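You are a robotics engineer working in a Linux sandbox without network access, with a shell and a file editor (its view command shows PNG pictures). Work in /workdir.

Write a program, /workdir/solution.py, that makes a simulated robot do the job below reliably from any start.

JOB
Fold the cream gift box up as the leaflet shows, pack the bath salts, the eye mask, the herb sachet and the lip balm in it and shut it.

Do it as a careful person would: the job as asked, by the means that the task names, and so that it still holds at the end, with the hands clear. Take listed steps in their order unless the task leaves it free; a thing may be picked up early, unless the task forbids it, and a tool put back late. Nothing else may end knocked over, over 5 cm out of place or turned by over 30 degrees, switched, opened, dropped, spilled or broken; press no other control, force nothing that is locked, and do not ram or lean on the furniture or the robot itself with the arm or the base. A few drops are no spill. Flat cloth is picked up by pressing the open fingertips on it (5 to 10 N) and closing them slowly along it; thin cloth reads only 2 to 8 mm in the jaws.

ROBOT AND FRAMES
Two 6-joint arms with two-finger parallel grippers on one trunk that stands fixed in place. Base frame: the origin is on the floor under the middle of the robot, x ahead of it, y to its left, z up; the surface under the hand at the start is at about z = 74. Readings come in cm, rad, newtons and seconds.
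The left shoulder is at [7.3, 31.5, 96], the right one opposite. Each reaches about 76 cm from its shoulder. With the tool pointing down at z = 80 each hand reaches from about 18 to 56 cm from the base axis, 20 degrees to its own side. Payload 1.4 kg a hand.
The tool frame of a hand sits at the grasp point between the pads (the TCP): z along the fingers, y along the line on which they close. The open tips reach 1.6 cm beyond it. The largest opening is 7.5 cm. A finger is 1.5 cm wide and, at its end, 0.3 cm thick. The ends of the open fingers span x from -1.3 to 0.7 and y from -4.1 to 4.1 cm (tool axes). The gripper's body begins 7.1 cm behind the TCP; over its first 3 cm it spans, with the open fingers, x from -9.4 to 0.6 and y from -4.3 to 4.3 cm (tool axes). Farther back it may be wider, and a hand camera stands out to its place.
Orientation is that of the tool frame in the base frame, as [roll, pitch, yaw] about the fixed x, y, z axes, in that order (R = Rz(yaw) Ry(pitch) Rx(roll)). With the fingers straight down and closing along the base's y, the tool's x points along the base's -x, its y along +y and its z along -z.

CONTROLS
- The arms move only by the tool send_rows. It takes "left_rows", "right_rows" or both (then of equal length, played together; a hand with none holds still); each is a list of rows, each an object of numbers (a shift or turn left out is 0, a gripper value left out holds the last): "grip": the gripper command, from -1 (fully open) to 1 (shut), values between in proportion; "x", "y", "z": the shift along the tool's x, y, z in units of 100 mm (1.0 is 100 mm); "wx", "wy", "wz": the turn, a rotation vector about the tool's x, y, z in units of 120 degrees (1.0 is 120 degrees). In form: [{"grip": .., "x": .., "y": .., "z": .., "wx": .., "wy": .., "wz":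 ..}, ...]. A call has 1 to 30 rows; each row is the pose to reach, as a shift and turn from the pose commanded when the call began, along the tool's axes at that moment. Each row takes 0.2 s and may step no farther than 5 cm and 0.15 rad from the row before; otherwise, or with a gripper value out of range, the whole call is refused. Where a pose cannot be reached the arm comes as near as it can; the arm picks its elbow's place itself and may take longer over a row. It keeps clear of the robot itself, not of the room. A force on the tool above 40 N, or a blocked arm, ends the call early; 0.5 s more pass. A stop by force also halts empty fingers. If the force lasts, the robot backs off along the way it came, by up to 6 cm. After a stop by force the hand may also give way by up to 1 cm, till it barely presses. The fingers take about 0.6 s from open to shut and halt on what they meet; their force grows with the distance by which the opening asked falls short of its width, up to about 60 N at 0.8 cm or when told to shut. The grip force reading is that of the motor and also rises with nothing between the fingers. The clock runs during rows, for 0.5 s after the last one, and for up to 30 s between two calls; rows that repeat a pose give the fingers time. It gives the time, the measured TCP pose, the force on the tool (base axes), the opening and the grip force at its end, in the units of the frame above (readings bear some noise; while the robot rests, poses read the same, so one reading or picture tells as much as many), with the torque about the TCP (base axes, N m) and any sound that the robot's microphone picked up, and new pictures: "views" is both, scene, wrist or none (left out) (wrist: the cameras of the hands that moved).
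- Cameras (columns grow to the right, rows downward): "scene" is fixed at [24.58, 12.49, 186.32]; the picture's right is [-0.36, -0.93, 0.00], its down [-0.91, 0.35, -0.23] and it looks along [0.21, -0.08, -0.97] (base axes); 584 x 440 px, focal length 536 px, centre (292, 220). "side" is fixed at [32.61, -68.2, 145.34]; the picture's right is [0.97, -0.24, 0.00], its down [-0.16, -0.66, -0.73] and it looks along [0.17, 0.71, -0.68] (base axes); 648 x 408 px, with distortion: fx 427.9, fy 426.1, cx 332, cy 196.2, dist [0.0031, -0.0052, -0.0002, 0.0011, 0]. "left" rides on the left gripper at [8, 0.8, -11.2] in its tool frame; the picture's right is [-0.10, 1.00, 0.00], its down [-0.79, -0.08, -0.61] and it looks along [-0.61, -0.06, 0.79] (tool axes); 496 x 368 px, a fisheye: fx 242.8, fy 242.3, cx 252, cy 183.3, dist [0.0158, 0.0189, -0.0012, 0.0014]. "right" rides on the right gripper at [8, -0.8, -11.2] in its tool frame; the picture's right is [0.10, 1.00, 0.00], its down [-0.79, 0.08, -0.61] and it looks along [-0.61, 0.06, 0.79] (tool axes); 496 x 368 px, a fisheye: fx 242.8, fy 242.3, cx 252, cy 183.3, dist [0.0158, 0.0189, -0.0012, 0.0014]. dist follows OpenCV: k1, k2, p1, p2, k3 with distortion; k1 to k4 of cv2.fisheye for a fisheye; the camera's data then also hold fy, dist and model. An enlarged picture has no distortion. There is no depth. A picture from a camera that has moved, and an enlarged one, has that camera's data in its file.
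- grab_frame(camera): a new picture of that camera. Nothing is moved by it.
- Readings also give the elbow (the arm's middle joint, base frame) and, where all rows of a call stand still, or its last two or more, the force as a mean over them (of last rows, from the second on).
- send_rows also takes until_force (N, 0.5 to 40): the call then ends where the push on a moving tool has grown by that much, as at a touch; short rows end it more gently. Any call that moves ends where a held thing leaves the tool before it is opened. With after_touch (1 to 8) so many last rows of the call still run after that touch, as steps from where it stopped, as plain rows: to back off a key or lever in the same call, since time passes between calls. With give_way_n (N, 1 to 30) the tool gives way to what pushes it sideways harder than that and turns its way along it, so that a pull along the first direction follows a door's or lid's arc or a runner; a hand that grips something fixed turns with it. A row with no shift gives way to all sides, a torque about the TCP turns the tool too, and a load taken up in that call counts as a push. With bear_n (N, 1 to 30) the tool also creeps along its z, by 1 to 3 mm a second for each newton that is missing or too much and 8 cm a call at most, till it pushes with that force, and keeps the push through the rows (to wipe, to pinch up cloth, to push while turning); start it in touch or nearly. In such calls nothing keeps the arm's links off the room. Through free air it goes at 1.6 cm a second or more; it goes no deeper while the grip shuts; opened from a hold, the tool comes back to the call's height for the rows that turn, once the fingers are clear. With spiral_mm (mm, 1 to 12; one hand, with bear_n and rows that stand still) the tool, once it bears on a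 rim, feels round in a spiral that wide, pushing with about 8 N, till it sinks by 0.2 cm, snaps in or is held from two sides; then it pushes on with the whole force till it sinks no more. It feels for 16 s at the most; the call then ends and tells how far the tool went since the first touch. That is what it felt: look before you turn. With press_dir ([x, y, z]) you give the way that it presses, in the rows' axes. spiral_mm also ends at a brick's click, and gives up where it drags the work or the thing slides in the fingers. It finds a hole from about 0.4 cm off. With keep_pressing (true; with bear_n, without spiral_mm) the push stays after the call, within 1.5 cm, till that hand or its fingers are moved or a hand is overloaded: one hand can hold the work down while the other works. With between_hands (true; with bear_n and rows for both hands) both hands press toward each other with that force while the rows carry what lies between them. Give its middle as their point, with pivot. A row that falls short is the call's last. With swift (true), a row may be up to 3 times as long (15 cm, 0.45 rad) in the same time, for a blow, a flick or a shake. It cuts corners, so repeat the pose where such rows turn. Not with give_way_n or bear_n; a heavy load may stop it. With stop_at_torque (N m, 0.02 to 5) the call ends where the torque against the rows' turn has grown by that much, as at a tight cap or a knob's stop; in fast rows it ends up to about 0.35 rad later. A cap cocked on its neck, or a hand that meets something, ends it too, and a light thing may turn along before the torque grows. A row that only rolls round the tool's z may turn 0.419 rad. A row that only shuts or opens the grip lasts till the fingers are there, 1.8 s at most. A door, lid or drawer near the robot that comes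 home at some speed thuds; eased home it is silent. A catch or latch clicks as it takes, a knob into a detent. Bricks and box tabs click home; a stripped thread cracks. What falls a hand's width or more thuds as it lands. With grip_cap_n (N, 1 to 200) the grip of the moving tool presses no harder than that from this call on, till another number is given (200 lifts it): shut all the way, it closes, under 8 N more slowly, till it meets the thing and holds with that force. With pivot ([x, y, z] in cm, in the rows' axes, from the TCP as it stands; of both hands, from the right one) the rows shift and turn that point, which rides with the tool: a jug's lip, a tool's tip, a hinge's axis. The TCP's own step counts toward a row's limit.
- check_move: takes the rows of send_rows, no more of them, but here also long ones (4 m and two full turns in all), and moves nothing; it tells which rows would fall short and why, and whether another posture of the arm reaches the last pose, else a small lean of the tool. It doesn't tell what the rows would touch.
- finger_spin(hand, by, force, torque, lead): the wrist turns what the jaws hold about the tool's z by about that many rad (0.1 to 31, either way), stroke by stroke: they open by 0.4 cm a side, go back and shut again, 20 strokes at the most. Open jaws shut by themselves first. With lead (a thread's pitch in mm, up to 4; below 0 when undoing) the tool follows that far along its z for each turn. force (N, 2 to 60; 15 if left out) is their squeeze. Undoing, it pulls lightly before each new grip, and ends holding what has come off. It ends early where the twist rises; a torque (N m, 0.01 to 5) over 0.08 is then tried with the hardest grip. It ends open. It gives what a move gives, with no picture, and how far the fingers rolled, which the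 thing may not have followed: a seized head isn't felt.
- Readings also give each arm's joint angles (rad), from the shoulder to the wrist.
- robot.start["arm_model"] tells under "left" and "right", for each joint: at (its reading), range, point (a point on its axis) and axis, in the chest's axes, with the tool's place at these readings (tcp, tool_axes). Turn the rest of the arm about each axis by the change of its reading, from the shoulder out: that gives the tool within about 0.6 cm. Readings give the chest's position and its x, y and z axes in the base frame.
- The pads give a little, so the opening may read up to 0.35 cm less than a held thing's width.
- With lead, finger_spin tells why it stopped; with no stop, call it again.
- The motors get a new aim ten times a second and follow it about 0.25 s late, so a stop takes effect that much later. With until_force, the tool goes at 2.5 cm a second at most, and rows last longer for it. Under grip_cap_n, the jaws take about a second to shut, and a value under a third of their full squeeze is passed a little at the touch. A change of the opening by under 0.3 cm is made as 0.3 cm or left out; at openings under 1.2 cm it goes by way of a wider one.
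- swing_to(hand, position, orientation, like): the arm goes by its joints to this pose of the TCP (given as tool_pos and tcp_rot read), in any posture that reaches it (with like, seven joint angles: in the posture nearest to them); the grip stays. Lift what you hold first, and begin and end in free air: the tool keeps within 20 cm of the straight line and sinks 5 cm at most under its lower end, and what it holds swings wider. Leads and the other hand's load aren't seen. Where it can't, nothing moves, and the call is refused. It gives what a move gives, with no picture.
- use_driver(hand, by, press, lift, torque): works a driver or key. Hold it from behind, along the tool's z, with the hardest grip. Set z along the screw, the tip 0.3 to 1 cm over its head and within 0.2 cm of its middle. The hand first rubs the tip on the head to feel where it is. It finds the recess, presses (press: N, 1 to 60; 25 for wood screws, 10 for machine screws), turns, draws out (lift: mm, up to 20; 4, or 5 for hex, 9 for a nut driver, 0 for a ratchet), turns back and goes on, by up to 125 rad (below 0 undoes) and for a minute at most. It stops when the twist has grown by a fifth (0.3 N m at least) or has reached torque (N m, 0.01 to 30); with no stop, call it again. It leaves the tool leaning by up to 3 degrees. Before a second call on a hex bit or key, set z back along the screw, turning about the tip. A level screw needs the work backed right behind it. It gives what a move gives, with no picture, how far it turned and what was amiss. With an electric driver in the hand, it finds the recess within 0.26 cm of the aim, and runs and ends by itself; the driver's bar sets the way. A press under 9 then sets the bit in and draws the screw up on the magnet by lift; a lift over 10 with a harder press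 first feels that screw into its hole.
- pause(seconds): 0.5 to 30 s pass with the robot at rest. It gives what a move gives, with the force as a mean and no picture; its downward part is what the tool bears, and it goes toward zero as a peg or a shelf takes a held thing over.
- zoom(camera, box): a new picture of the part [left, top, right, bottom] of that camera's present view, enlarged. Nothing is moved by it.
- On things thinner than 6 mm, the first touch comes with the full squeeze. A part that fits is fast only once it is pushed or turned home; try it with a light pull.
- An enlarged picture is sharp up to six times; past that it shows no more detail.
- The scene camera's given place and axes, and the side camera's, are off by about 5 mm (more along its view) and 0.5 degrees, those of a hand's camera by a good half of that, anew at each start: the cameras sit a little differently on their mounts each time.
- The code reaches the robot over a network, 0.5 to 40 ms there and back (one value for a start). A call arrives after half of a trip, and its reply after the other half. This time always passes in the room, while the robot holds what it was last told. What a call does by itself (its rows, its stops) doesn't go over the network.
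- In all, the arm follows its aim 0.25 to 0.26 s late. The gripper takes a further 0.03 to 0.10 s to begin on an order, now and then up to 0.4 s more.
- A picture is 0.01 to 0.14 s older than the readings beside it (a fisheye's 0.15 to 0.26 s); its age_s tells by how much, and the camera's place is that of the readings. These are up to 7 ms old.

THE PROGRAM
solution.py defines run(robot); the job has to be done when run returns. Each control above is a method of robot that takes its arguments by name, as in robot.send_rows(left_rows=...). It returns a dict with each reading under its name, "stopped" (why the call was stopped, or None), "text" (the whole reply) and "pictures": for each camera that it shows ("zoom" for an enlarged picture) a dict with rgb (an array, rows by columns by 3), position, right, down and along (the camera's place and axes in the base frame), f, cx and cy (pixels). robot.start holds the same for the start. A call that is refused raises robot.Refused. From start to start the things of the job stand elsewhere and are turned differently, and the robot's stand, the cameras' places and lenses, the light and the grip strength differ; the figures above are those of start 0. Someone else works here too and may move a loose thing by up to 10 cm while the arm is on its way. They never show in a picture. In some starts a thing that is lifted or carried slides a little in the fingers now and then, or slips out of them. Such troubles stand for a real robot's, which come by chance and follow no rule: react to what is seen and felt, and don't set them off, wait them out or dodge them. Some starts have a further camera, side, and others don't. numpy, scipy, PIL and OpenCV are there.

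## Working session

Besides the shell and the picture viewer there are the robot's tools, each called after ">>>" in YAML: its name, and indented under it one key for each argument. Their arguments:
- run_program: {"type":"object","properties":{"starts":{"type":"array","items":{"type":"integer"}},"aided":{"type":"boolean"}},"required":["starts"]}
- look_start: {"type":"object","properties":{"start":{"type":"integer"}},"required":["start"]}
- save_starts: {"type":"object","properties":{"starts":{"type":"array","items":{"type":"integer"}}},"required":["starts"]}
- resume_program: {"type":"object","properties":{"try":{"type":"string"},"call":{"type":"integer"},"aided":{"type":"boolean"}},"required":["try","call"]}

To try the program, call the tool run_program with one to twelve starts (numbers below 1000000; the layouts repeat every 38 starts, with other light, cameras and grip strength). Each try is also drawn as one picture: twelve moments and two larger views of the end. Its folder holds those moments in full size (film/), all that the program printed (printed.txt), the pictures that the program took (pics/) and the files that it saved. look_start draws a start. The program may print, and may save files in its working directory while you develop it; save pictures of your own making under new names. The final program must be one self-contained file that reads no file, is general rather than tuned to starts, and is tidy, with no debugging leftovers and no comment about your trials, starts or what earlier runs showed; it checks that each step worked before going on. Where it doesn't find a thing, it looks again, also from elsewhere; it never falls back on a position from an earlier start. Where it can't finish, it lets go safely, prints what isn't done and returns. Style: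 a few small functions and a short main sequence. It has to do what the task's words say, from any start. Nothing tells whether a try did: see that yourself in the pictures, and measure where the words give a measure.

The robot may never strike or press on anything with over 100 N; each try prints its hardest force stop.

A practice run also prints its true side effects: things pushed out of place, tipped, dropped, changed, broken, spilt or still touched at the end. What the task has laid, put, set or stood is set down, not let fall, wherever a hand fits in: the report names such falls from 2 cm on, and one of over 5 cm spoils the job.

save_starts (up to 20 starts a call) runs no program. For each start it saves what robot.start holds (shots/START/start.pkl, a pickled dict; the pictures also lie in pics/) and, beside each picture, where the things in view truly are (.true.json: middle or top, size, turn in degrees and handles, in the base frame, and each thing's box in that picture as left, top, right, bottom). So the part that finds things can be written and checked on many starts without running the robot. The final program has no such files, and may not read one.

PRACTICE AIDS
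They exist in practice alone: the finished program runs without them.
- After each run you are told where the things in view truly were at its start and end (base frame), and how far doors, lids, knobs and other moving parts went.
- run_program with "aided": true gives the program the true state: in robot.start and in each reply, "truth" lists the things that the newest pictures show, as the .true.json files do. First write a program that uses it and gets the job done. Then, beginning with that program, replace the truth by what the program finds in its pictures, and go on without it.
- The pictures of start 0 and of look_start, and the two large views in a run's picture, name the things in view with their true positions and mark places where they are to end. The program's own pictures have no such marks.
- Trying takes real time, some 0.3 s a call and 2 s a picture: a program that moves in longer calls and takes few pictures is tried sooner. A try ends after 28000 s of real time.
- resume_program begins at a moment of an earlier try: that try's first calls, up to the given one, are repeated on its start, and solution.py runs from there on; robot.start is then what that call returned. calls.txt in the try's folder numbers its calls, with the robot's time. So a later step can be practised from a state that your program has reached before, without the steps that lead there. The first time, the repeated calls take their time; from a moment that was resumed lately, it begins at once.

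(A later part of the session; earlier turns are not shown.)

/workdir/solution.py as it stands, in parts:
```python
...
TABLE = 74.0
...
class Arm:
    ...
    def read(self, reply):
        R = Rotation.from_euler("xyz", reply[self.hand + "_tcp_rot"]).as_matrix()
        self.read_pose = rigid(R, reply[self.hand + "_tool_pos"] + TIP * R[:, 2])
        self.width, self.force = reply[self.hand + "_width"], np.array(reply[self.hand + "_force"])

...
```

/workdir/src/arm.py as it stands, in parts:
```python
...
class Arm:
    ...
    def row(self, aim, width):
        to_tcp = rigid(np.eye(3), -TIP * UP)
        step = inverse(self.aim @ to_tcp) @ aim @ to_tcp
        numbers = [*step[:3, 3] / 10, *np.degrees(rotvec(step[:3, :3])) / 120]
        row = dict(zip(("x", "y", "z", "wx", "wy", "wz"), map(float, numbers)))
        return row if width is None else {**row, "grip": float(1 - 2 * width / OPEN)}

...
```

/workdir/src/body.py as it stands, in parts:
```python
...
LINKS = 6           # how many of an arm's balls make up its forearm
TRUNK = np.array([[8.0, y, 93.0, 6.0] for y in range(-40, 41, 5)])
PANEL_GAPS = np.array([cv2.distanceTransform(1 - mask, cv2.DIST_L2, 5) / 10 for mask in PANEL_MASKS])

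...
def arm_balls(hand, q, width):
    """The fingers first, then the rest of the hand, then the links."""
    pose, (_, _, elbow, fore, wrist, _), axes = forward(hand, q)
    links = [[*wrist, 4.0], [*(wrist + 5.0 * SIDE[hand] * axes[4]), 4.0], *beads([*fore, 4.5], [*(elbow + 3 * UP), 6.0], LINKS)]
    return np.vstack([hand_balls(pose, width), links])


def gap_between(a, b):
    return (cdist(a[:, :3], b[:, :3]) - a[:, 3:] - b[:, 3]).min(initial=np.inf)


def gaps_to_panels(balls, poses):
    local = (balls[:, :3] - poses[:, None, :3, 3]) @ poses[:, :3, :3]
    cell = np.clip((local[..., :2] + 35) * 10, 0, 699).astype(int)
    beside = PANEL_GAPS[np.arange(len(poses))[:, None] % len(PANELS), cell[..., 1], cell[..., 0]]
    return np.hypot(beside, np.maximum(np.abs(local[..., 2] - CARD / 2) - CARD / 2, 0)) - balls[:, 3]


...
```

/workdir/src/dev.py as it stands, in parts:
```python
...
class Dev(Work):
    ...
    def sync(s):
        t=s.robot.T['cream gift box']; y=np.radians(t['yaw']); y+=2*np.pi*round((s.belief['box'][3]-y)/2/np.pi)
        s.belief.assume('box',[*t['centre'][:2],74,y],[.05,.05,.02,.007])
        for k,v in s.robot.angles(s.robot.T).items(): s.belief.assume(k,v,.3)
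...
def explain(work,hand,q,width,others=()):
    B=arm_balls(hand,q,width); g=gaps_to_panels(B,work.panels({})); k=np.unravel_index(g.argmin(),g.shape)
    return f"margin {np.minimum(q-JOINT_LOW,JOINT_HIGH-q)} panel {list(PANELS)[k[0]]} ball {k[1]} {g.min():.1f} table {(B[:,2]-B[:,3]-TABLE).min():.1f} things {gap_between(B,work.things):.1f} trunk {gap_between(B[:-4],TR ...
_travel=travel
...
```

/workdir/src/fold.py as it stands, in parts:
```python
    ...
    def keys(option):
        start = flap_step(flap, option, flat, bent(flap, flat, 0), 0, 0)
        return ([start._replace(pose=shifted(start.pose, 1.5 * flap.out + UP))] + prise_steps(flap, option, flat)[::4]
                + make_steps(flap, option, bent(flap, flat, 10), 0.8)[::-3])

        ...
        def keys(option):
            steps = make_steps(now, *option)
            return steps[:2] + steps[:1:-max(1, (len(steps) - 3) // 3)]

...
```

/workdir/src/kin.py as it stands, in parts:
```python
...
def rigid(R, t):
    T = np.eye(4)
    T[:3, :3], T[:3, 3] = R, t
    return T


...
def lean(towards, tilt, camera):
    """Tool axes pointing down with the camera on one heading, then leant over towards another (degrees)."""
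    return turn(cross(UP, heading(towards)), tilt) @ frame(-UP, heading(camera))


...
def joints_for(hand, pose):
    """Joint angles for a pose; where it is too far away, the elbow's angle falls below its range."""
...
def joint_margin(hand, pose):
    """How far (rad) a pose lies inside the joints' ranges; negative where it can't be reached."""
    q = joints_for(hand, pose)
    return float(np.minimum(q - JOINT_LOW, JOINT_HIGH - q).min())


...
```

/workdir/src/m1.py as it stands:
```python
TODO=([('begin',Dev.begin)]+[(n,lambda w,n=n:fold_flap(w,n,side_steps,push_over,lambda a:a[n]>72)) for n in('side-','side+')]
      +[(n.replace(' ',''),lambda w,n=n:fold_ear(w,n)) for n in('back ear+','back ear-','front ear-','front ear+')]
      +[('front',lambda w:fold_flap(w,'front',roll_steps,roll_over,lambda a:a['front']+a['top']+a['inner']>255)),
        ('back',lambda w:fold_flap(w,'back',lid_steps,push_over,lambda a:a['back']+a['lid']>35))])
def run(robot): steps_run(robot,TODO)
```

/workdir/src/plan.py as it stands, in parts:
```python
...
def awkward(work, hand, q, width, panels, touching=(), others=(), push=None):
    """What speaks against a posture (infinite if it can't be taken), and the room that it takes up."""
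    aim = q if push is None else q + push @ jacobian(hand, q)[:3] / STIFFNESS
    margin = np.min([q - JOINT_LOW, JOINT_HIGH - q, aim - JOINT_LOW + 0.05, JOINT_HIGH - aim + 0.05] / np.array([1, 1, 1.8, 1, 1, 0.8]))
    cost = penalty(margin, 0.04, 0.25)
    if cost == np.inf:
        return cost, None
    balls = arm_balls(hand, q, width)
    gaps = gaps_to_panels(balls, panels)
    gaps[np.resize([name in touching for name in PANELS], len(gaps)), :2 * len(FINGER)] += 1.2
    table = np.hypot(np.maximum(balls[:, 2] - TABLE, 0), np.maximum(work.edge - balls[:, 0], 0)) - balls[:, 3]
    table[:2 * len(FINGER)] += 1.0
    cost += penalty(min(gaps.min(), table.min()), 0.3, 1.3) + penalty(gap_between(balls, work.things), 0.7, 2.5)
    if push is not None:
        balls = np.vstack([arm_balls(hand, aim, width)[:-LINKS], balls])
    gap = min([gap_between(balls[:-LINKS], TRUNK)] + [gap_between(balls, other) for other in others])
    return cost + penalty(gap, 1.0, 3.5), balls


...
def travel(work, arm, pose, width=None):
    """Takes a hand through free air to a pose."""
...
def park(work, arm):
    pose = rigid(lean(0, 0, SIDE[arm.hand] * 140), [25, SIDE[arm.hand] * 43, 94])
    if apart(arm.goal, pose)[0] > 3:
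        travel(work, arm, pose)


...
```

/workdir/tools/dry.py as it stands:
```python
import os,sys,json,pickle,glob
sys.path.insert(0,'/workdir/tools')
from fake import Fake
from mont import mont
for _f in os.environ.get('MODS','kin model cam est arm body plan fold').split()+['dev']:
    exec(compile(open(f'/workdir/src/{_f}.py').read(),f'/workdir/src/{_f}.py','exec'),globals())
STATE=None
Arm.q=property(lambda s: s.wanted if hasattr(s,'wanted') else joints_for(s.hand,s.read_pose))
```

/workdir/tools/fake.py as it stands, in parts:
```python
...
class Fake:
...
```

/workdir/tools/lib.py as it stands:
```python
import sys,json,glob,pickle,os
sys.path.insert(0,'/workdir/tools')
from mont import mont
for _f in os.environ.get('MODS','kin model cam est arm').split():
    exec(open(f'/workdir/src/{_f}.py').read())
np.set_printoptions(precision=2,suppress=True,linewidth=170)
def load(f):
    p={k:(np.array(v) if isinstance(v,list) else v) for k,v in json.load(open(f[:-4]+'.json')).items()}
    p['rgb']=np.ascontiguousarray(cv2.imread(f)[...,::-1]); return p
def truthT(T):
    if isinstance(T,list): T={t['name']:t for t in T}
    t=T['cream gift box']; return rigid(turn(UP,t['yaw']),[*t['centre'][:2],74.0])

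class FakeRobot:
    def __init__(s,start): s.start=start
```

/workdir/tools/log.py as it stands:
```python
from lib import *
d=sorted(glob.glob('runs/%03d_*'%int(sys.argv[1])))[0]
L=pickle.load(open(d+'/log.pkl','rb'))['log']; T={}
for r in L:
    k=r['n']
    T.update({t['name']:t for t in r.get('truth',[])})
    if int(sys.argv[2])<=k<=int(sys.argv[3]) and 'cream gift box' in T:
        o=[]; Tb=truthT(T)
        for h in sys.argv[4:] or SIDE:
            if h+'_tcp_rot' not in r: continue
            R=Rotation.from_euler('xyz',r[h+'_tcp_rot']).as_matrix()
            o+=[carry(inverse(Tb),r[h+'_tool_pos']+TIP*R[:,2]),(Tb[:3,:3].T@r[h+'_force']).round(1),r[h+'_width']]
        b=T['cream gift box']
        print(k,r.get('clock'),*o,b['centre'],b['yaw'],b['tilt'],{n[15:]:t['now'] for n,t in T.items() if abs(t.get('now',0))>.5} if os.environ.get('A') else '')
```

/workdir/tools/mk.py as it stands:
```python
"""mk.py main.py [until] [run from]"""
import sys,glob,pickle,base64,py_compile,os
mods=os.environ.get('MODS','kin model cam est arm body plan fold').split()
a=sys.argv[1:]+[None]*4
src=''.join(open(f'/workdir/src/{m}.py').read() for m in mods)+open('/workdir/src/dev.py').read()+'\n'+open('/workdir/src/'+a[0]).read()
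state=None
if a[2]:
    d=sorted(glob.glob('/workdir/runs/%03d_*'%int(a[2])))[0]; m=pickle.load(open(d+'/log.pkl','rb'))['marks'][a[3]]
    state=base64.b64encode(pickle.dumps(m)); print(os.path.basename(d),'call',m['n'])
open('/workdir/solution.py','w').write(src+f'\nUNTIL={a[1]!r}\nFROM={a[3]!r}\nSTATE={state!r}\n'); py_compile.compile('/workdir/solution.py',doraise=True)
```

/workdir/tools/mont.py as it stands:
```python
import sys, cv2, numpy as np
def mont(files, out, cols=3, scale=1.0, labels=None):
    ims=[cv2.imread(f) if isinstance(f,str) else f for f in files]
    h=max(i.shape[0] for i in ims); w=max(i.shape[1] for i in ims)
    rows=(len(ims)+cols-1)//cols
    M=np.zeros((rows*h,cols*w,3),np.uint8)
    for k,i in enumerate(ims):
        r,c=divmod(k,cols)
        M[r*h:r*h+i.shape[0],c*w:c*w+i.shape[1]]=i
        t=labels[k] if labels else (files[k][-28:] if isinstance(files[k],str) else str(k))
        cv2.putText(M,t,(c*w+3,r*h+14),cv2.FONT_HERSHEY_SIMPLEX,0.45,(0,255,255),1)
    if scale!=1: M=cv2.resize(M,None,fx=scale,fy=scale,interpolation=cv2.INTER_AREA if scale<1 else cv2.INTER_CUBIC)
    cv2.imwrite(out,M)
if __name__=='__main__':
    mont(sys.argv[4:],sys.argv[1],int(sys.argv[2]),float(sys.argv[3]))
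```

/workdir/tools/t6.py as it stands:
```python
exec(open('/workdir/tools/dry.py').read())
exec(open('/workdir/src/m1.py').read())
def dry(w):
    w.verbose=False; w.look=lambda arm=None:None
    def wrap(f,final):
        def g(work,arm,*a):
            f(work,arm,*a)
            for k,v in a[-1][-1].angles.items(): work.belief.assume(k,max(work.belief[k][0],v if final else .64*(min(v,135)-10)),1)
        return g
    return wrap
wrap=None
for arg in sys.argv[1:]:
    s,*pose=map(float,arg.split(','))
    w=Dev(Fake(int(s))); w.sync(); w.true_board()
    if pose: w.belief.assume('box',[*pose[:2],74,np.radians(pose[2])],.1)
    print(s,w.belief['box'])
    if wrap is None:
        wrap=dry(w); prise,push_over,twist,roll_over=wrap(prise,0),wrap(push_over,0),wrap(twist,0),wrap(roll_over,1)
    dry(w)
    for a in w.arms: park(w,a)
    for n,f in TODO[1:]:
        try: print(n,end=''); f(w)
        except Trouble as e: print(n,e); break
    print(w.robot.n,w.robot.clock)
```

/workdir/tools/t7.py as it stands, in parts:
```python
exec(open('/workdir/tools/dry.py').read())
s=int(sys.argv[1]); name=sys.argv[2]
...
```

>>> run_program:
  starts: [2]
  aided: true

```text
start 2: the program ran to its end; ended at 54 s after 24 calls; force stops 0; side effects: gift box is still touched; picture: runs/033_start2/film.png
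truly, at the start (base frame, cm): cream gift box middle [36.0, -15.1, 74.1], turned -164.0 degrees; bath salts middle [57.3, 29.4, 76.2], turned 161.0 degrees; cream gift box inside top [36.0, -15.3, 74.3], turned -164.0 degrees; eye mask middle [54.1, 22.5, 76.1], turned 156.0 degrees; herb sachet middle [48.6, 8.4, 76.1], turned 155.0 degrees; lip balm middle [51.7, 15.3, 76.2], turned 162.0 degrees; cream gift box right front ear middle [22.4, -8.1, 74.1], turned to -0.0 degrees (shut 90.0, open 0.0); cream gift box front wall middle [33.1, -5.1, 74.1], turned to -0.0 degrees (shut 90.0, open 0.0); cream gift box wall top middle [32.3, -2.5, 74.1], turned to -0.0 degrees (shut 90.0, open 0.0); cream gift box inner wall middle [31.6, 0.2, 74.1], turned to 0.0 degrees (shut 90.0, open 0.0); cream gift box right side middle [25.3, -18.2, 74.1], turned to 0.0 degrees (shut 90.0, open 0.0); cream gift box left front ear middle [43.7, -1.9, 74.1], turned to -0.0 degrees (shut 90.0, open 0.0); cream gift box left side middle [46.7, -12.0, 74.1], turned to 0.0 degrees (shut 90.0, open 0.0); cream gift box right back ear middle [28.2, -28.1, 74.1], turned to 0.0 degrees (shut 90.0, open 0.0); cream gift box back wall middle [38.8, -25.1, 74.1], turned to -0.0 degrees (shut 90.0, open 0.0); cream gift box left back ear middle [49.5, -21.9, 74.1], turned to 0.0 degrees (shut 90.0, open 0.0)
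truly, at the end (base frame, cm): cream gift box middle [36.0, -15.1, 74.1], turned -164.0 degrees; bath salts middle [57.3, 29.4, 76.2], turned 161.0 degrees; cream gift box inside top [36.0, -15.3, 74.3], turned -164.0 degrees; eye mask middle [54.1, 22.5, 76.1], turned 156.0 degrees; herb sachet middle [48.6, 8.4, 76.1], turned 155.0 degrees; lip balm middle [51.7, 15.3, 76.2], turned 162.0 degrees; cream gift box right side middle [25.3, -18.2, 74.1], turned to 0.0 degrees (shut 90.0, open 0.0); cream gift box front wall middle [33.1, -5.1, 74.2], turned to 0.0 degrees (shut 90.0, open 0.0); cream gift box right front ear middle [22.4, -8.1, 74.2], turned to 0.0 degrees (shut 90.0, open 0.0); cream gift box wall top middle [32.4, -2.5, 74.2], turned to -0.0 degrees (shut 90.0, open 0.0); cream gift box inner wall middle [31.6, 0.2, 74.2], turned to -0.0 degrees (shut 90.0, open 0.0); cream gift box back wall middle [38.9, -25.1, 74.1], turned to 0.0 degrees (shut 90.0, open 0.0); cream gift box right back ear middle [28.2, -28.1, 74.1], turned to 0.0 degrees (shut 90.0, open 0.0); cream gift box left side middle [46.7, -12.0, 74.2], turned to 0.0 degrees (shut 90.0, open 0.0); cream gift box left front ear middle [43.8, -2.0, 74.2], turned to 0.0 degrees (shut 90.0, open 0.0); cream gift box left back ear middle [49.5, -22.0, 74.2], turned to 0.0 degrees (shut 90.0, open 0.0)
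truly, parts that move: cream gift box right front ear turns from 90 (shut) to 0 (open) degrees: -0 at the start, -0 to -0 on the way, 0 at the end; cream gift box front wall turns from 90 (shut) to 0 (open) degrees: -0 at the start, -0 to -0 on the way, 0 at the end; cream gift box wall top turns from 90 (shut) to 0 (open) degrees: -0 at the start, -0 to -0 on the way, -0 at the end; cream gift box inner wall turns from 90 (shut) to 0 (open) degrees: 0 at the start, 0 to 0 on the way, -0 at the end; cream gift box right side turns from 90 (shut) to 0 (open) degrees: 0 at the start, 0 to 0 on the way, 0 at the end; cream gift box left front ear turns from 90 (shut) to 0 (open) degrees: -0 at the start, -0 to -0 on the way, 0 at the end; cream gift box left side turns from 90 (shut) to 0 (open) degrees: 0 at the start, 0 to 0 on the way, 0 at the end; cream gift box right back ear turns from 90 (shut) to 0 (open) degrees: 0 at the start, 0 to 0 on the way, 0 at the end
skip 0
left [-16.   2.  11.   6. -11.  94.] [ 0.04 -0.05 -0.28]
right [  7.  27. -27.  35.  34. -22.] [0.13 0.09 0.07]
== begin call 20 t=41 real 30 box [36.0, -15.1, 74.1] -164.0 0 
  plan right (0, -1, 0) pin [ 3.  -2.5] [ 0.39 -0.33  0.86] [-0.6 -0.8 -0. ] 3.0s
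TROUBLE a move was stopped: left hand out of reach, approached as far as the arm can
== trouble call 24 t=54 real 43 box [36.0, -15.1, 74.1] -164.0 0
```

```bash
cd /workdir && tail -8 runs/033_start2/calls.txt | cut -c1-400; python3 tools/log.py 33 19 24 left; python3 - <<'EOF'
import pickle,numpy as np
np.set_printoptions(precision=2,suppress=True,linewidth=170)
d=pickle.load(open('/workdir/runs/033_start2/log.pkl','rb'))
print(d['log'][-1].keys()); 
for k,v in d['log'][-1].items():
    if 'left' in k: print(k,v)
for j in d['joints'][-3:]: print(j[:2],j[3],j[4])
EOF
```

```text
17 37.5 s send_rows
18 37.5 s grab_frame
19 41.3 s send_rows
20 41.3 s zoom
21 50.3 s send_rows
22 51.5 s send_rows
23 53.4 s send_rows
24 54.3 s send_rows
19 41.3 [ -6.45 -59.1   20.24] [ 0.8 -0.4  1. ] 0.0 [36.0, -15.1, 74.1] -164.0 0 
20 None [36.0, -15.1, 74.1] -164.0 0 
21 50.3 [ 3.51 -1.57  2.28] [-0.5  1.6  2.4] 0.0 [36.0, -15.1, 74.1] -164.0 0 
22 51.5 [ 3.46 -1.57  1.38] [-1.  -1.5  2.9] 0.0 [36.0, -15.1, 74.2] -164.0 0 
23 53.4 [ 3.71 -1.82  0.9 ] [ 1.1 -4.5 21.6] 0.0 [36.0, -15.1, 74.1] -164.0 0 
24 54.3 [ 3.77 -1.92  0.76] [ 1.  -2.3 24.4] 0.0 [36.0, -15.1, 74.1] -164.0 0 
dict_keys(['n', 'stopped', 'clock', 'left_tool_pos', 'left_tcp_rot', 'left_force', 'left_moment', 'left_width', 'left_finger_force', 'left_joint angles', 'left_elbow', 'left hand out of reach, approached as far as the arm can', 'right_tool_pos', 'right_tcp_rot', 'right_force', 'right_moment', 'right_width', 'right_finger_force', 'right_joint angles', 'right_elbow', "left joints allow a turn about the tool's z of", 'chest position', 'chest axes', 'truth'])
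left_tool_pos [31.09, -13.93, 76.12]
left_tcp_rot [2.586, -0.04, 1.058]
left_force [-1.6, 1.9, 24.4]
left_moment [0.0, 0.09, -0.04]
left_width 0.0
left_finger_force 46.4
left_joint angles [1.243, 0.93, 0.0, 1.513, 0.288, 1.957, -0.934]
left_elbow [13.5, 8.1, 111.79]
left hand out of reach, approached as far as the arm can row 2 (row 2: the arm would meet the robot's body; short by 0.7 cm and 0.017 rad)
left joints allow a turn about the tool's z of [0.0, -2.967]
(21, 'left') [ 1.24  0.91  1.49  0.33  1.96 -0.94] [ 1.24  0.92  1.5   0.32  1.97 -0.93]
(22, 'left') [ 1.24  0.93  1.49  0.3   1.97 -0.93] [ 1.24  0.95  1.5   0.29  1.97 -0.93]
(23, 'left') [ 1.24  0.93  1.51  0.29  1.96 -0.93] [ 1.24  1.06  1.57  0.37  1.8  -0.89]
```

View /workdir/runs/033_start2/film.png

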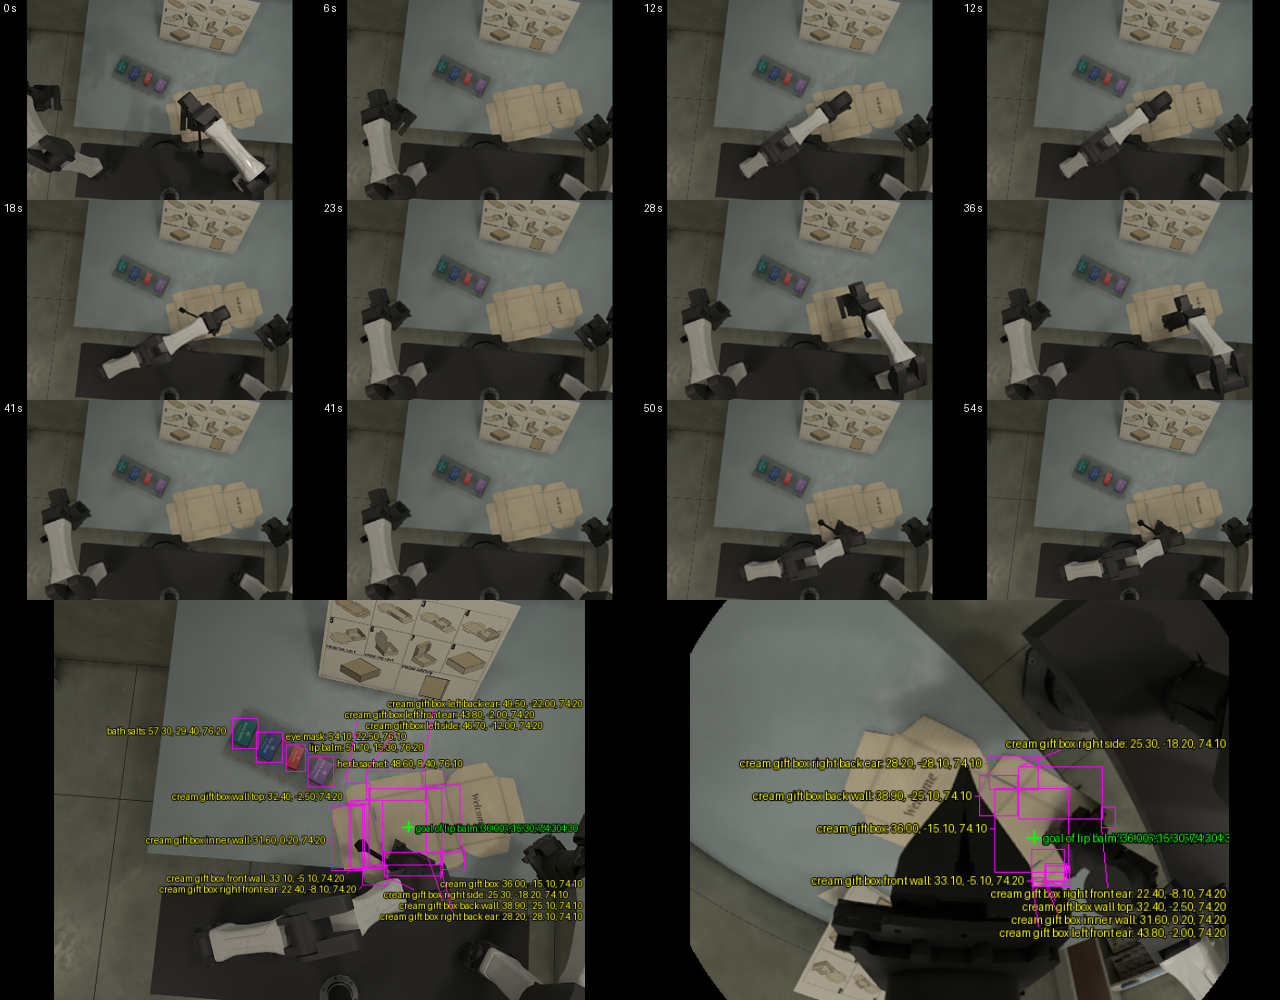

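```bash
cd /workdir && cat > src/e40.py <<'EOF'
def run(robot):
    w=Dev(robot); w.sync(); a=w.arms[0]; rng=np.random.default_rng(1); out=[]
    park(w,w.arms[1]); 
    for k,T0 in enumerate((rigid(lean(-30,15,-90),[38,0,84]),rigid(lean(-30,15,90),[38,0,84]))):
        travel(w,a,T0,0); n=0
        while n<130:
            T=rigid(lean(rng.uniform(-120,90),rng.uniform(0,45),(-90,90)[k]+rng.uniform(-90,90)),[rng.uniform(18,38),rng.uniform(-18,20),rng.uniform(70,90)])
            if joint_margin('left',T)<.1: continue
            q=joints_for('left',T); g=gap_between(arm_balls('left',q,0),TRUNK)
            if not -2<g<4.5: continue
            r=w.robot.check_move(left_rows=[a.row(T,None)]); n+=1
            out.append((q,r['text']))
    pickle.dump(out,open('trunk.pkl','wb')); print(out[0][1][:400]); print(out[1][1][:400])
EOF
python3 tools/mk.py e40.py
```

```text
(no output)
```

>>> run_program:
  starts: [2]
  aided: true

```text
start 2: the program crashed; ended at 4 s after 1 calls; force stops 0; side effects: none; picture: runs/034_start2/film.png
truly, at the start (base frame, cm): cream gift box middle [36.0, -15.1, 74.1], turned -164.0 degrees; bath salts middle [57.3, 29.4, 76.2], turned 161.0 degrees; cream gift box inside top [36.0, -15.3, 74.3], turned -164.0 degrees; eye mask middle [54.1, 22.5, 76.1], turned 156.0 degrees; herb sachet middle [48.6, 8.4, 76.1], turned 155.0 degrees; lip balm middle [51.7, 15.3, 76.2], turned 162.0 degrees; cream gift box right front ear middle [22.4, -8.1, 74.1], turned to -0.0 degrees (shut 90.0, open 0.0); cream gift box front wall middle [33.1, -5.1, 74.1], turned to -0.0 degrees (shut 90.0, open 0.0); cream gift box wall top middle [32.3, -2.5, 74.1], turned to -0.0 degrees (shut 90.0, open 0.0); cream gift box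 inner wall middle [31.6, 0.2, 74.1], turned to 0.0 degrees (shut 90.0, open 0.0); cream gift box right side middle [25.3, -18.2, 74.1], turned to 0.0 degrees (shut 90.0, open 0.0); cream gift box left front ear middle [43.7, -1.9, 74.1], turned to -0.0 degrees (shut 90.0, open 0.0); cream gift box left side middle [46.7, -12.0, 74.1], turned to 0.0 degrees (shut 90.0, open 0.0); cream gift box right back ear middle [28.2, -28.1, 74.1], turned to 0.0 degrees (shut 90.0, open 0.0); cream gift box back wall middle [38.8, -25.1, 74.1], turned to -0.0 degrees (shut 90.0, open 0.0); cream gift box left back ear middle [49.5, -21.9, 74.1], turned to 0.0 degrees (shut 90.0, open 0.0)
truly, at the end (base frame, cm): cream gift box middle [36.0, -15.1, 74.1], turned -164.0 degrees; bath salts middle [57.3, 29.4, 76.2], turned 161.0 degrees; cream gift box inside top [36.0, -15.3, 74.3], turned -164.0 degrees; eye mask middle [54.1, 22.5, 76.1], turned 156.0 degrees; herb sachet middle [48.6, 8.4, 76.1], turned 155.0 degrees; lip balm middle [51.7, 15.3, 76.2], turned 162.0 degrees; cream gift box right lid wing middle [32.0, -37.6, 74.1], turned to 0.0 degrees (shut 90.0, open 0.0); cream gift box right back ear middle [28.2, -28.1, 74.1], turned to 0.0 degrees (shut 90.0, open 0.0); cream gift box lid middle [41.6, -34.5, 74.1], turned to 0.0 degrees (shut 90.0, open 0.0); cream gift box lid flap middle [44.2, -43.6, 74.1], turned to 0.0 degrees (shut 90.0, open 0.0); cream gift box back wall middle [38.8, -25.1, 74.1], turned to -0.0 degrees (shut 90.0, open 0.0); cream gift box right side middle [25.3, -18.2, 74.1], turned to 0.0 degrees (shut 90.0, open 0.0); cream gift box left lid wing middle [51.3, -32.0, 74.1], turned to 0.0 degrees (shut 90.0, open 0.0); cream gift box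 left back ear middle [49.5, -21.9, 74.1], turned to 0.0 degrees (shut 90.0, open 0.0); cream gift box right front ear middle [22.4, -8.1, 74.1], turned to -0.0 degrees (shut 90.0, open 0.0); cream gift box left side middle [46.7, -12.0, 74.1], turned to 0.0 degrees (shut 90.0, open 0.0)
truly, parts that move: cream gift box right front ear turns from 90 (shut) to 0 (open) degrees: -0 at the start, -0 to -0 on the way, -0 at the end; cream gift box front wall turns from 90 (shut) to 0 (open) degrees: -0 at the start, -0 to -0 on the way, -0 at the end; cream gift box wall top turns from 90 (shut) to 0 (open) degrees: -0 at the start, -0 to -0 on the way, -0 at the end; cream gift box inner wall turns from 90 (shut) to 0 (open) degrees: 0 at the start, 0 to 0 on the way, 0 at the end; cream gift box right side turns from 90 (shut) to 0 (open) degrees: 0 at the start, 0 to 0 on the way, 0 at the end; cream gift box left front ear turns from 90 (shut) to 0 (open) degrees: -0 at the start, -0 to -0 on the way, -0 at the end; cream gift box left side turns from 90 (shut) to 0 (open) degrees: 0 at the start, 0 to 0 on the way, 0 at the end; cream gift box right back ear turns from 90 (shut) to 0 (open) degrees: 0 at the start, 0 to 0 on the way, 0 at the end
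    [30.58 54.82 93.98] margin [1.88 1.65 1.07 0.24 1.53 1.36] panel inner ball 15 27.3 table 21.1 things inf trunk 16.6 other [np.float64(74.3)]
    [38.  0. 84.] margin [ 2.36  1.16  0.69  0.07  1.5  -0.17] panel front ear- ball 15 9.9 table 10.2 things inf trunk 19.5 other [np.float64(23.9)]
Traceback (most recent call last):
  File "solution.py", line 1150, in run
    travel(w,a,T0,0); n=0
    ~~~~~~^^^^^^^^^^
  File "solution.py", line 1135, in travel
    try: _travel(work,arm,pose,width)
         ~~~~~~~^^^^^^^^^^^^^^^^^^^^^
  File "solution.py", line 768, in travel
    raise Trouble(f"the {arm.hand} arm finds no clear way")
<run_path>.Trouble: the left arm finds no clear way
```

```bash
cd /workdir && sed -i 's/rigid(lean(-30,15,-90),\[38,0,84\]),rigid(lean(-30,15,90),\[38,0,84\])/rigid(lean(150,15,80),[38,0,84]),rigid(lean(150,15,190),[38,0,84])/; s/lean(rng.uniform(-120,90),rng.uniform(0,45),(-90,90)\[k\]+rng.uniform(-90,90))/lean(rng.uniform(60,260),rng.uniform(0,50),(80,190)[k]+rng.uniform(-70,70))/' src/e40.py && python3 tools/mk.py e40.py && cat > tools/dr.py <<'EOF'
"""dry run of solution.py: dr.py START"""
import sys,runpy; sys.path.insert(0,'/workdir/tools')
from fake import Fake
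Fake.check_move=lambda s,**k:{'text':'ok'}
import os; os.makedirs('/tmp/dry',exist_ok=True); os.chdir('/tmp/dry')
g={}; exec(compile(open('/workdir/solution.py').read(),'solution.py','exec'),g)
g['Arm'].q=property(lambda s: s.wanted if hasattr(s,'wanted') else g['joints_for'](s.hand,s.read_pose))
g['run'](Fake(int(sys.argv[1])))
EOF
python3 tools/dr.py 2
```

```text
ok
ok
```

>>> run_program:
  starts: [2]

```text
start 2: the program crashed; ended at 0 s after 0 calls; force stops 0; side effects: none; picture: runs/035_start2/film.png
truly, at the start (base frame, cm): cream gift box middle [36.0, -15.1, 74.1], turned -164.0 degrees; bath salts middle [57.3, 29.4, 76.2], turned 161.0 degrees; cream gift box inside top [36.0, -15.3, 74.3], turned -164.0 degrees; eye mask middle [54.1, 22.5, 76.1], turned 156.0 degrees; herb sachet middle [48.6, 8.4, 76.1], turned 155.0 degrees; lip balm middle [51.7, 15.3, 76.2], turned 162.0 degrees; cream gift box right front ear middle [22.4, -8.1, 74.1], turned to -0.0 degrees (shut 90.0, open 0.0); cream gift box front wall middle [33.1, -5.1, 74.1], turned to -0.0 degrees (shut 90.0, open 0.0); cream gift box wall top middle [32.3, -2.5, 74.1], turned to -0.0 degrees (shut 90.0, open 0.0); cream gift box inner wall middle [31.6, 0.2, 74.1], turned to 0.0 degrees (shut 90.0, open 0.0); cream gift box right side middle [25.3, -18.2, 74.1], turned to 0.0 degrees (shut 90.0, open 0.0); cream gift box left front ear middle [43.7, -1.9, 74.1], turned to -0.0 degrees (shut 90.0, open 0.0); cream gift box left side middle [46.7, -12.0, 74.1], turned to 0.0 degrees (shut 90.0, open 0.0); cream gift box right back ear middle [28.2, -28.1, 74.1], turned to 0.0 degrees (shut 90.0, open 0.0); cream gift box back wall middle [38.8, -25.1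, 74.1], turned to -0.0 degrees (shut 90.0, open 0.0); cream gift box left back ear middle [49.5, -21.9, 74.1], turned to 0.0 degrees (shut 90.0, open 0.0)
truly, at the end (base frame, cm): cream gift box middle [36.0, -15.1, 74.1], turned -164.0 degrees; bath salts middle [57.3, 29.4, 76.2], turned 161.0 degrees; cream gift box inside top [36.0, -15.3, 74.3], turned -164.0 degrees; eye mask middle [54.1, 22.5, 76.1], turned 156.0 degrees; herb sachet middle [48.6, 8.4, 76.1], turned 155.0 degrees; lip balm middle [51.7, 15.3, 76.2], turned 162.0 degrees; cream gift box right front ear middle [22.4, -8.1, 74.1], turned to -0.0 degrees (shut 90.0, open 0.0); cream gift box front wall middle [33.1, -5.1, 74.1], turned to -0.0 degrees (shut 90.0, open 0.0); cream gift box wall top middle [32.3, -2.5, 74.1], turned to -0.0 degrees (shut 90.0, open 0.0); cream gift box inner wall middle [31.6, 0.2, 74.1], turned to 0.0 degrees (shut 90.0, open 0.0); cream gift box right side middle [25.3, -18.2, 74.1], turned to 0.0 degrees (shut 90.0, open 0.0); cream gift box left front ear middle [43.7, -1.9, 74.1], turned to -0.0 degrees (shut 90.0, open 0.0); cream gift box left side middle [46.7, -12.0, 74.1], turned to 0.0 degrees (shut 90.0, open 0.0); cream gift box right back ear middle [28.2, -28.1, 74.1], turned to 0.0 degrees (shut 90.0, open 0.0); cream gift box back wall middle [38.8, -25.1, 74.1], turned to -0.0 degrees (shut 90.0, open 0.0); cream gift box left back ear middle [49.5, -21.9, 74.1], turned to 0.0 degrees (shut 90.0, open 0.0)
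truly, parts that move: cream gift box right front ear turns from 90 (shut) to 0 (open) degrees: -0 at the start, -0 to -0 on the way, -0 at the end; cream gift box front wall turns from 90 (shut) to 0 (open) degrees: -0 at the start, -0 to -0 on the way, -0 at the end; cream gift box wall top turns from 90 (shut) to 0 (open) degrees: -0 at the start, -0 to -0 on the way, -0 at the end; cream gift box inner wall turns from 90 (shut) to 0 (open) degrees: 0 at the start, 0 to 0 on the way, 0 at the end; cream gift box right side turns from 90 (shut) to 0 (open) degrees: 0 at the start, 0 to 0 on the way, 0 at the end; cream gift box left front ear turns from 90 (shut) to 0 (open) degrees: -0 at the start, -0 to -0 on the way, -0 at the end; cream gift box left side turns from 90 (shut) to 0 (open) degrees: 0 at the start, 0 to 0 on the way, 0 at the end; cream gift box right back ear turns from 90 (shut) to 0 (open) degrees: 0 at the start, 0 to 0 on the way, 0 at the end
Traceback (most recent call last):
  File "solution.py", line 1147, in run
    w=Dev(robot); w.sync(); a=w.arms[0]; rng=np.random.default_rng(1); out=[]
                  ~~~~~~^^
  File "solution.py", line 1091, in sync
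    t=s.robot.T['cream gift box']; y=np.radians(t['yaw']); y+=2*np.pi*round((s.belief['box'][3]-y)/2/np.pi)
      ~~~~~~~~~^^^^^^^^^^^^^^^^^^
KeyError: 'cream gift box'
```

>>> run_program:
  starts: [2]
  aided: true

```text
start 2: the program ran to its end; ended at 21 s after 263 calls; force stops 0; side effects: none; picture: runs/036_start2/film.png
truly, at the start (base frame, cm): cream gift box middle [36.0, -15.1, 74.1], turned -164.0 degrees; bath salts middle [57.3, 29.4, 76.2], turned 161.0 degrees; cream gift box inside top [36.0, -15.3, 74.3], turned -164.0 degrees; eye mask middle [54.1, 22.5, 76.1], turned 156.0 degrees; herb sachet middle [48.6, 8.4, 76.1], turned 155.0 degrees; lip balm middle [51.7, 15.3, 76.2], turned 162.0 degrees; cream gift box right front ear middle [22.4, -8.1, 74.1], turned to -0.0 degrees (shut 90.0, open 0.0); cream gift box front wall middle [33.1, -5.1, 74.1], turned to -0.0 degrees (shut 90.0, open 0.0); cream gift box wall top middle [32.3, -2.5, 74.1], turned to -0.0 degrees (shut 90.0, open 0.0); cream gift box inner wall middle [31.6, 0.2, 74.1], turned to 0.0 degrees (shut 90.0, open 0.0); cream gift box right side middle [25.3, -18.2, 74.1], turned to 0.0 degrees (shut 90.0, open 0.0); cream gift box left front ear middle [43.7, -1.9, 74.1], turned to -0.0 degrees (shut 90.0, open 0.0); cream gift box left side middle [46.7, -12.0, 74.1], turned to 0.0 degrees (shut 90.0, open 0.0); cream gift box right back ear middle [28.2, -28.1, 74.1], turned to 0.0 degrees (shut 90.0, open 0.0); cream gift box back wall middle [38.8, -25.1, 74.1], turned to -0.0 degrees (shut 90.0, open 0.0); cream gift box left back ear middle [49.5, -21.9, 74.1], turned to 0.0 degrees (shut 90.0, open 0.0)
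truly, at the end (base frame, cm): cream gift box middle [36.0, -15.1, 74.1], turned -164.0 degrees; bath salts middle [57.3, 29.4, 76.2], turned 161.0 degrees; cream gift box inside top [36.0, -15.3, 74.3], turned -164.0 degrees; eye mask middle [54.1, 22.5, 76.1], turned 156.0 degrees; herb sachet middle [48.6, 8.4, 76.1], turned 155.0 degrees; lip balm middle [51.7, 15.3, 76.2], turned 162.0 degrees; cream gift box wall top middle [32.3, -2.5, 74.1], turned to -0.0 degrees (shut 90.0, open 0.0); cream gift box inner wall middle [31.6, 0.2, 74.1], turned to 0.0 degrees (shut 90.0, open 0.0); cream gift box left front ear middle [43.7, -1.9, 74.1], turned to -0.0 degrees (shut 90.0, open 0.0); cream gift box front wall middle [33.1, -5.1, 74.1], turned to -0.0 degrees (shut 90.0, open 0.0); cream gift box left side middle [46.7, -12.0, 74.1], turned to 0.0 degrees (shut 90.0, open 0.0); cream gift box right front ear middle [22.4, -8.1, 74.1], turned to -0.0 degrees (shut 90.0, open 0.0); cream gift box right lid wing middle [32.0, -37.6, 74.1], turned to 0.0 degrees (shut 90.0, open 0.0); cream gift box right side middle [25.3, -18.2, 74.1], turned to 0.0 degrees (shut 90.0, open 0.0); cream gift box right back ear middle [28.2, -28.1, 74.1], turned to 0.0 degrees (shut 90.0, open 0.0); gift board middle [53.1, 18.8, 74.6], turned 158.0 degrees
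truly, parts that move: cream gift box right front ear turns from 90 (shut) to 0 (open) degrees: -0 at the start, -0 to -0 on the way, -0 at the end; cream gift box front wall turns from 90 (shut) to 0 (open) degrees: -0 at the start, -0 to -0 on the way, -0 at the end; cream gift box wall top turns from 90 (shut) to 0 (open) degrees: -0 at the start, -0 to -0 on the way, -0 at the end; cream gift box inner wall turns from 90 (shut) to 0 (open) degrees: 0 at the start, 0 to 0 on the way, 0 at the end; cream gift box right side turns from 90 (shut) to 0 (open) degrees: 0 at the start, 0 to 0 on the way, 0 at the end; cream gift box left front ear turns from 90 (shut) to 0 (open) degrees: -0 at the start, -0 to -0 on the way, -0 at the end; cream gift box left side turns from 90 (shut) to 0 (open) degrees: 0 at the start, 0 to 0 on the way, 0 at the end; cream gift box right back ear turns from 90 (shut) to 0 (open) degrees: 0 at the start, 0 to 0 on the way, 0 at the end
every row is in reach
left hand would fall short: row 1 (row 1: the arm would meet the robot's body; short by 1.8 cm and 0.07 rad; no clear posture reaches the last pose from here; it does with the tool turned by [0.0, 0.209, -0.14] rad about the base axes)
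```

```bash
cd /workdir && cat > tools/t8.py <<'EOF'
exec(open('/workdir/tools/dry.py').read())
D=pickle.load(open('/workdir/runs/036_start2/trunk.pkl','rb'))
from collections import Counter
import re
lab=[('body' if "robot's body" in t else 'ok' if 'every row' in t else re.sub(r'[\d.]+','',t)[30:100]) for q,t in D]
print(Counter(lab))
B=np.array([arm_balls('left',q,0) for q,t in D]); y=np.array([l=='body' for l in lab]); ok=np.array([l=='ok' for l in lab])
def gaps(B,x,zl,zh):
    return np.hypot(np.maximum(B[...,0]-x,0),np.maximum(np.maximum(zl-B[...,2],B[...,2]-zh),0))-B[...,3]
res=[]
for x in np.arange(10,22,.5):
  for zl in np.arange(80,96,1.):
    for zh in np.arange(zl,104,1.):
      g=gaps(B,x,zl,zh)[:,:-LINKS].min(1)
      for th in np.arange(0,6,.5): res.append(((y&(g>th)).sum()*2+(ok&(g<=th)).sum(),x,zl,zh,th,(y&(g>th)).sum(),(ok&(g<=th)).sum()))
res.sort(); print(np.array(res[:8]))
_,x,zl,zh,th=res[0][:5]; G=gaps(B,x,zl,zh)[:,:-LINKS]
for k in np.nonzero((y&(G.min(1)>th))|(ok&(G.min(1)<th)))[0]: print(lab[k],G[k].argmin(),G[k].min().round(1),B[k,G[k].argmin()],D[k][0],re.findall(r'short by [\d.]+',D[k][1]))
EOF
python3 tools/t8.py | head -50
```

```text
Counter({'ok': 193, 'body': 67})
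[[ 3.  14.  80.  83.   2.5  1.   1. ]
 [ 3.  14.  81.  83.   2.5  1.   1. ]
 [ 4.  11.5 80.  81.   5.5  1.   2. ]
 [ 4.  11.5 81.  81.   5.5  1.   2. ]
 [ 4.  12.  80.  81.   5.   1.   2. ]
 [ 4.  14.5 80.  83.   2.   2.   0. ]
 [ 4.  14.5 80.  84.   1.5  1.   2. ]
 [ 4.  15.  80.  84.   1.   2.   0. ]]
body 29 3.1 [ 17.25 -16.88  85.93   1.3 ] [ 1.27  0.97  1.09  1.13  1.63 -1.07] ['short by 0.8']
ok 44 2.1 [11.06 -2.38 87.33  2.2 ] [1.06 0.66 1.9  0.55 1.59 1.07] []
```

```bash
cd /workdir && cat >> tools/t8.py <<'EOF'
print('---')
for x,zh in((14,83),(15,84),(14.5,84),(15,85),(16,85)):
    g=gaps(B,x,0,zh)[:,:-LINKS].min(1); g2=gaps(B,x,0,zh).min(1); print(x,zh,np.sort(g[y])[-4:],np.sort(g[ok])[:4],np.sort(g2[ok])[:4], gaps(arm_balls('left',np.array([1.24,1.08,1.58,.39,1.77,-.89]),0),x,0,zh)[:-LINKS].min())
EOF
python3 tools/t8.py | sed -n '/---/,$p'
```

```text
---
14 83 [2.16 2.22 2.35 3.08] [1.47 2.13 2.25 2.54] [1.47 2.13 2.25 2.54] 1.8448510326282452
15 84 [0.91 0.93 1.15 1.67] [0.47 1.13 1.18 1.2 ] [0.47 1.13 1.18 1.2 ] 0.8448510326282452
14.5 84 [1.04 1.24 1.42 2.06] [0.97 1.13 1.5  1.57] [0.97 1.13 1.5  1.57] 1.3448510326282452
15 85 [0.16 0.26 0.82 1.14] [0.13 0.42 0.45 0.47] [0.13 0.42 0.45 0.47] 0.8448510326282452
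16 85 [-0.15 -0.15  0.14  0.26] [-0.53 -0.16 -0.12  0.02] [-0.53 -0.16 -0.12  0.02] -0.15514896737175476
```

```bash
cd /workdir && python3 - <<'EOF'
import re
def sub(f,a,b):
    s=open(f).read(); assert a in s,(f,a); open(f,'w').write(s.replace(a,b))
sub('src/body.py','TRUNK = np.array([[8.0, y, 93.0, 6.0] for y in range(-40, 41, 5)])\n','TRUNK_FRONT, TRUNK_TOP = 15.0, 85.0\n')
sub('src/body.py','def gaps_to_panels(','''def gaps_to_ledge(balls, facing, front, top):
    """For the table or the trunk, whose front faces along x (1) or against it (-1)."""
    return np.hypot(np.maximum(facing * (balls[:, 0] - front), 0), np.maximum(balls[:, 2] - top, 0)) - balls[:, 3]


def gaps_to_panels(''')
sub('src/plan.py','np.hypot(np.maximum(balls[:, 2] - TABLE, 0), np.maximum(work.edge - balls[:, 0], 0)) - balls[:, 3]','gaps_to_ledge(balls, -1, work.edge, TABLE)')
sub('src/plan.py','[gap_between(balls[:-LINKS], TRUNK)]','[gaps_to_ledge(balls[:-LINKS], 1, TRUNK_FRONT, TRUNK_TOP).min() - 0.3]')
sub('src/dev.py','gap_between(B[:-4],TRUNK)','gaps_to_ledge(B[:-LINKS],1,TRUNK_FRONT,TRUNK_TOP).min()')
EOF
cat > tools/sub.py <<'EOF'
def sub(f,a,b,n=1):
    f='/workdir/src/'+f; s=open(f).read(); assert s.count(a)>=1 and (n==0 or s.count(a)==n),(f,a,s.count(a)); open(f,'w').write(s.replace(a,b))
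def redef(f,name,text):
    """replace a top-level def/class (or append)"""
    import re
    f='/workdir/src/'+f; s=open(f).read(); m=re.search(r'^(def|class) %s\b.*?(?=^\S|\Z)'%name,s,re.S|re.M)
    new=text.strip('\n')+'\n\n\n' if text.strip() else ''
    s=s[:m.start()]+new+s[m.end():] if m else s.rstrip('\n')+'\n\n\n'+new
    open(f,'w').write(s.rstrip('\n')+'\n')
EOF
python3 tools/t6.py 2 2>&1 | tail -20 && python3 tools/mk.py m1.py front
```

```text
2.0 [ 36.   -15.1   74.    -2.86]
side-  plan right (0, -1, 0) pin [ 0. -5.] [ 0.39 -0.33  0.86] [-0.6 -0.8 -0. ] 3.0s
side+  plan right (-4, 1, 0) pin [ 0. -5.] [-0.15 -0.14  0.98] [ 0.7 -0.7  0. ] 6.3s
backear+  plan right (1, 0, 0, 145) pin [ -4.  -15.5] [-0.15 -0.14  0.98] [-0.7 -0.7 -0.2] 0.5s
backear-  plan right (1, 0, 0, 145) pin stay 0.4s
frontear-  plan right (-1, 0, 0, 145) pin [  4.  -15.5] [ 0.16 -0.34  0.93] [-0.3 -0.9 -0.3] 1.3s
frontear+  plan right (-1, 15, 0, 145) pin [ -4.  -15.5] [-0.14 -0.35  0.93] [ 0.9 -0.4 -0. ] 1.1s
    [38.17 -6.14 80.22] margin [2.43 1.23 0.96 0.49 1.52 1.65] panel front ear- ball 2 2.3 table 7.3 things 11.6 trunk 15.8 other [np.float64(-0.0)]
    [ 25. -43.  94.] margin [2.16 1.44 1.04 0.31 1.54 0.93] panel side+ ball 49 18.3 table 21.2 things 50.0 trunk 13.4 other [np.float64(26.8)]
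frontear+ the right arm finds no clear way
114 232.70000000000007
```

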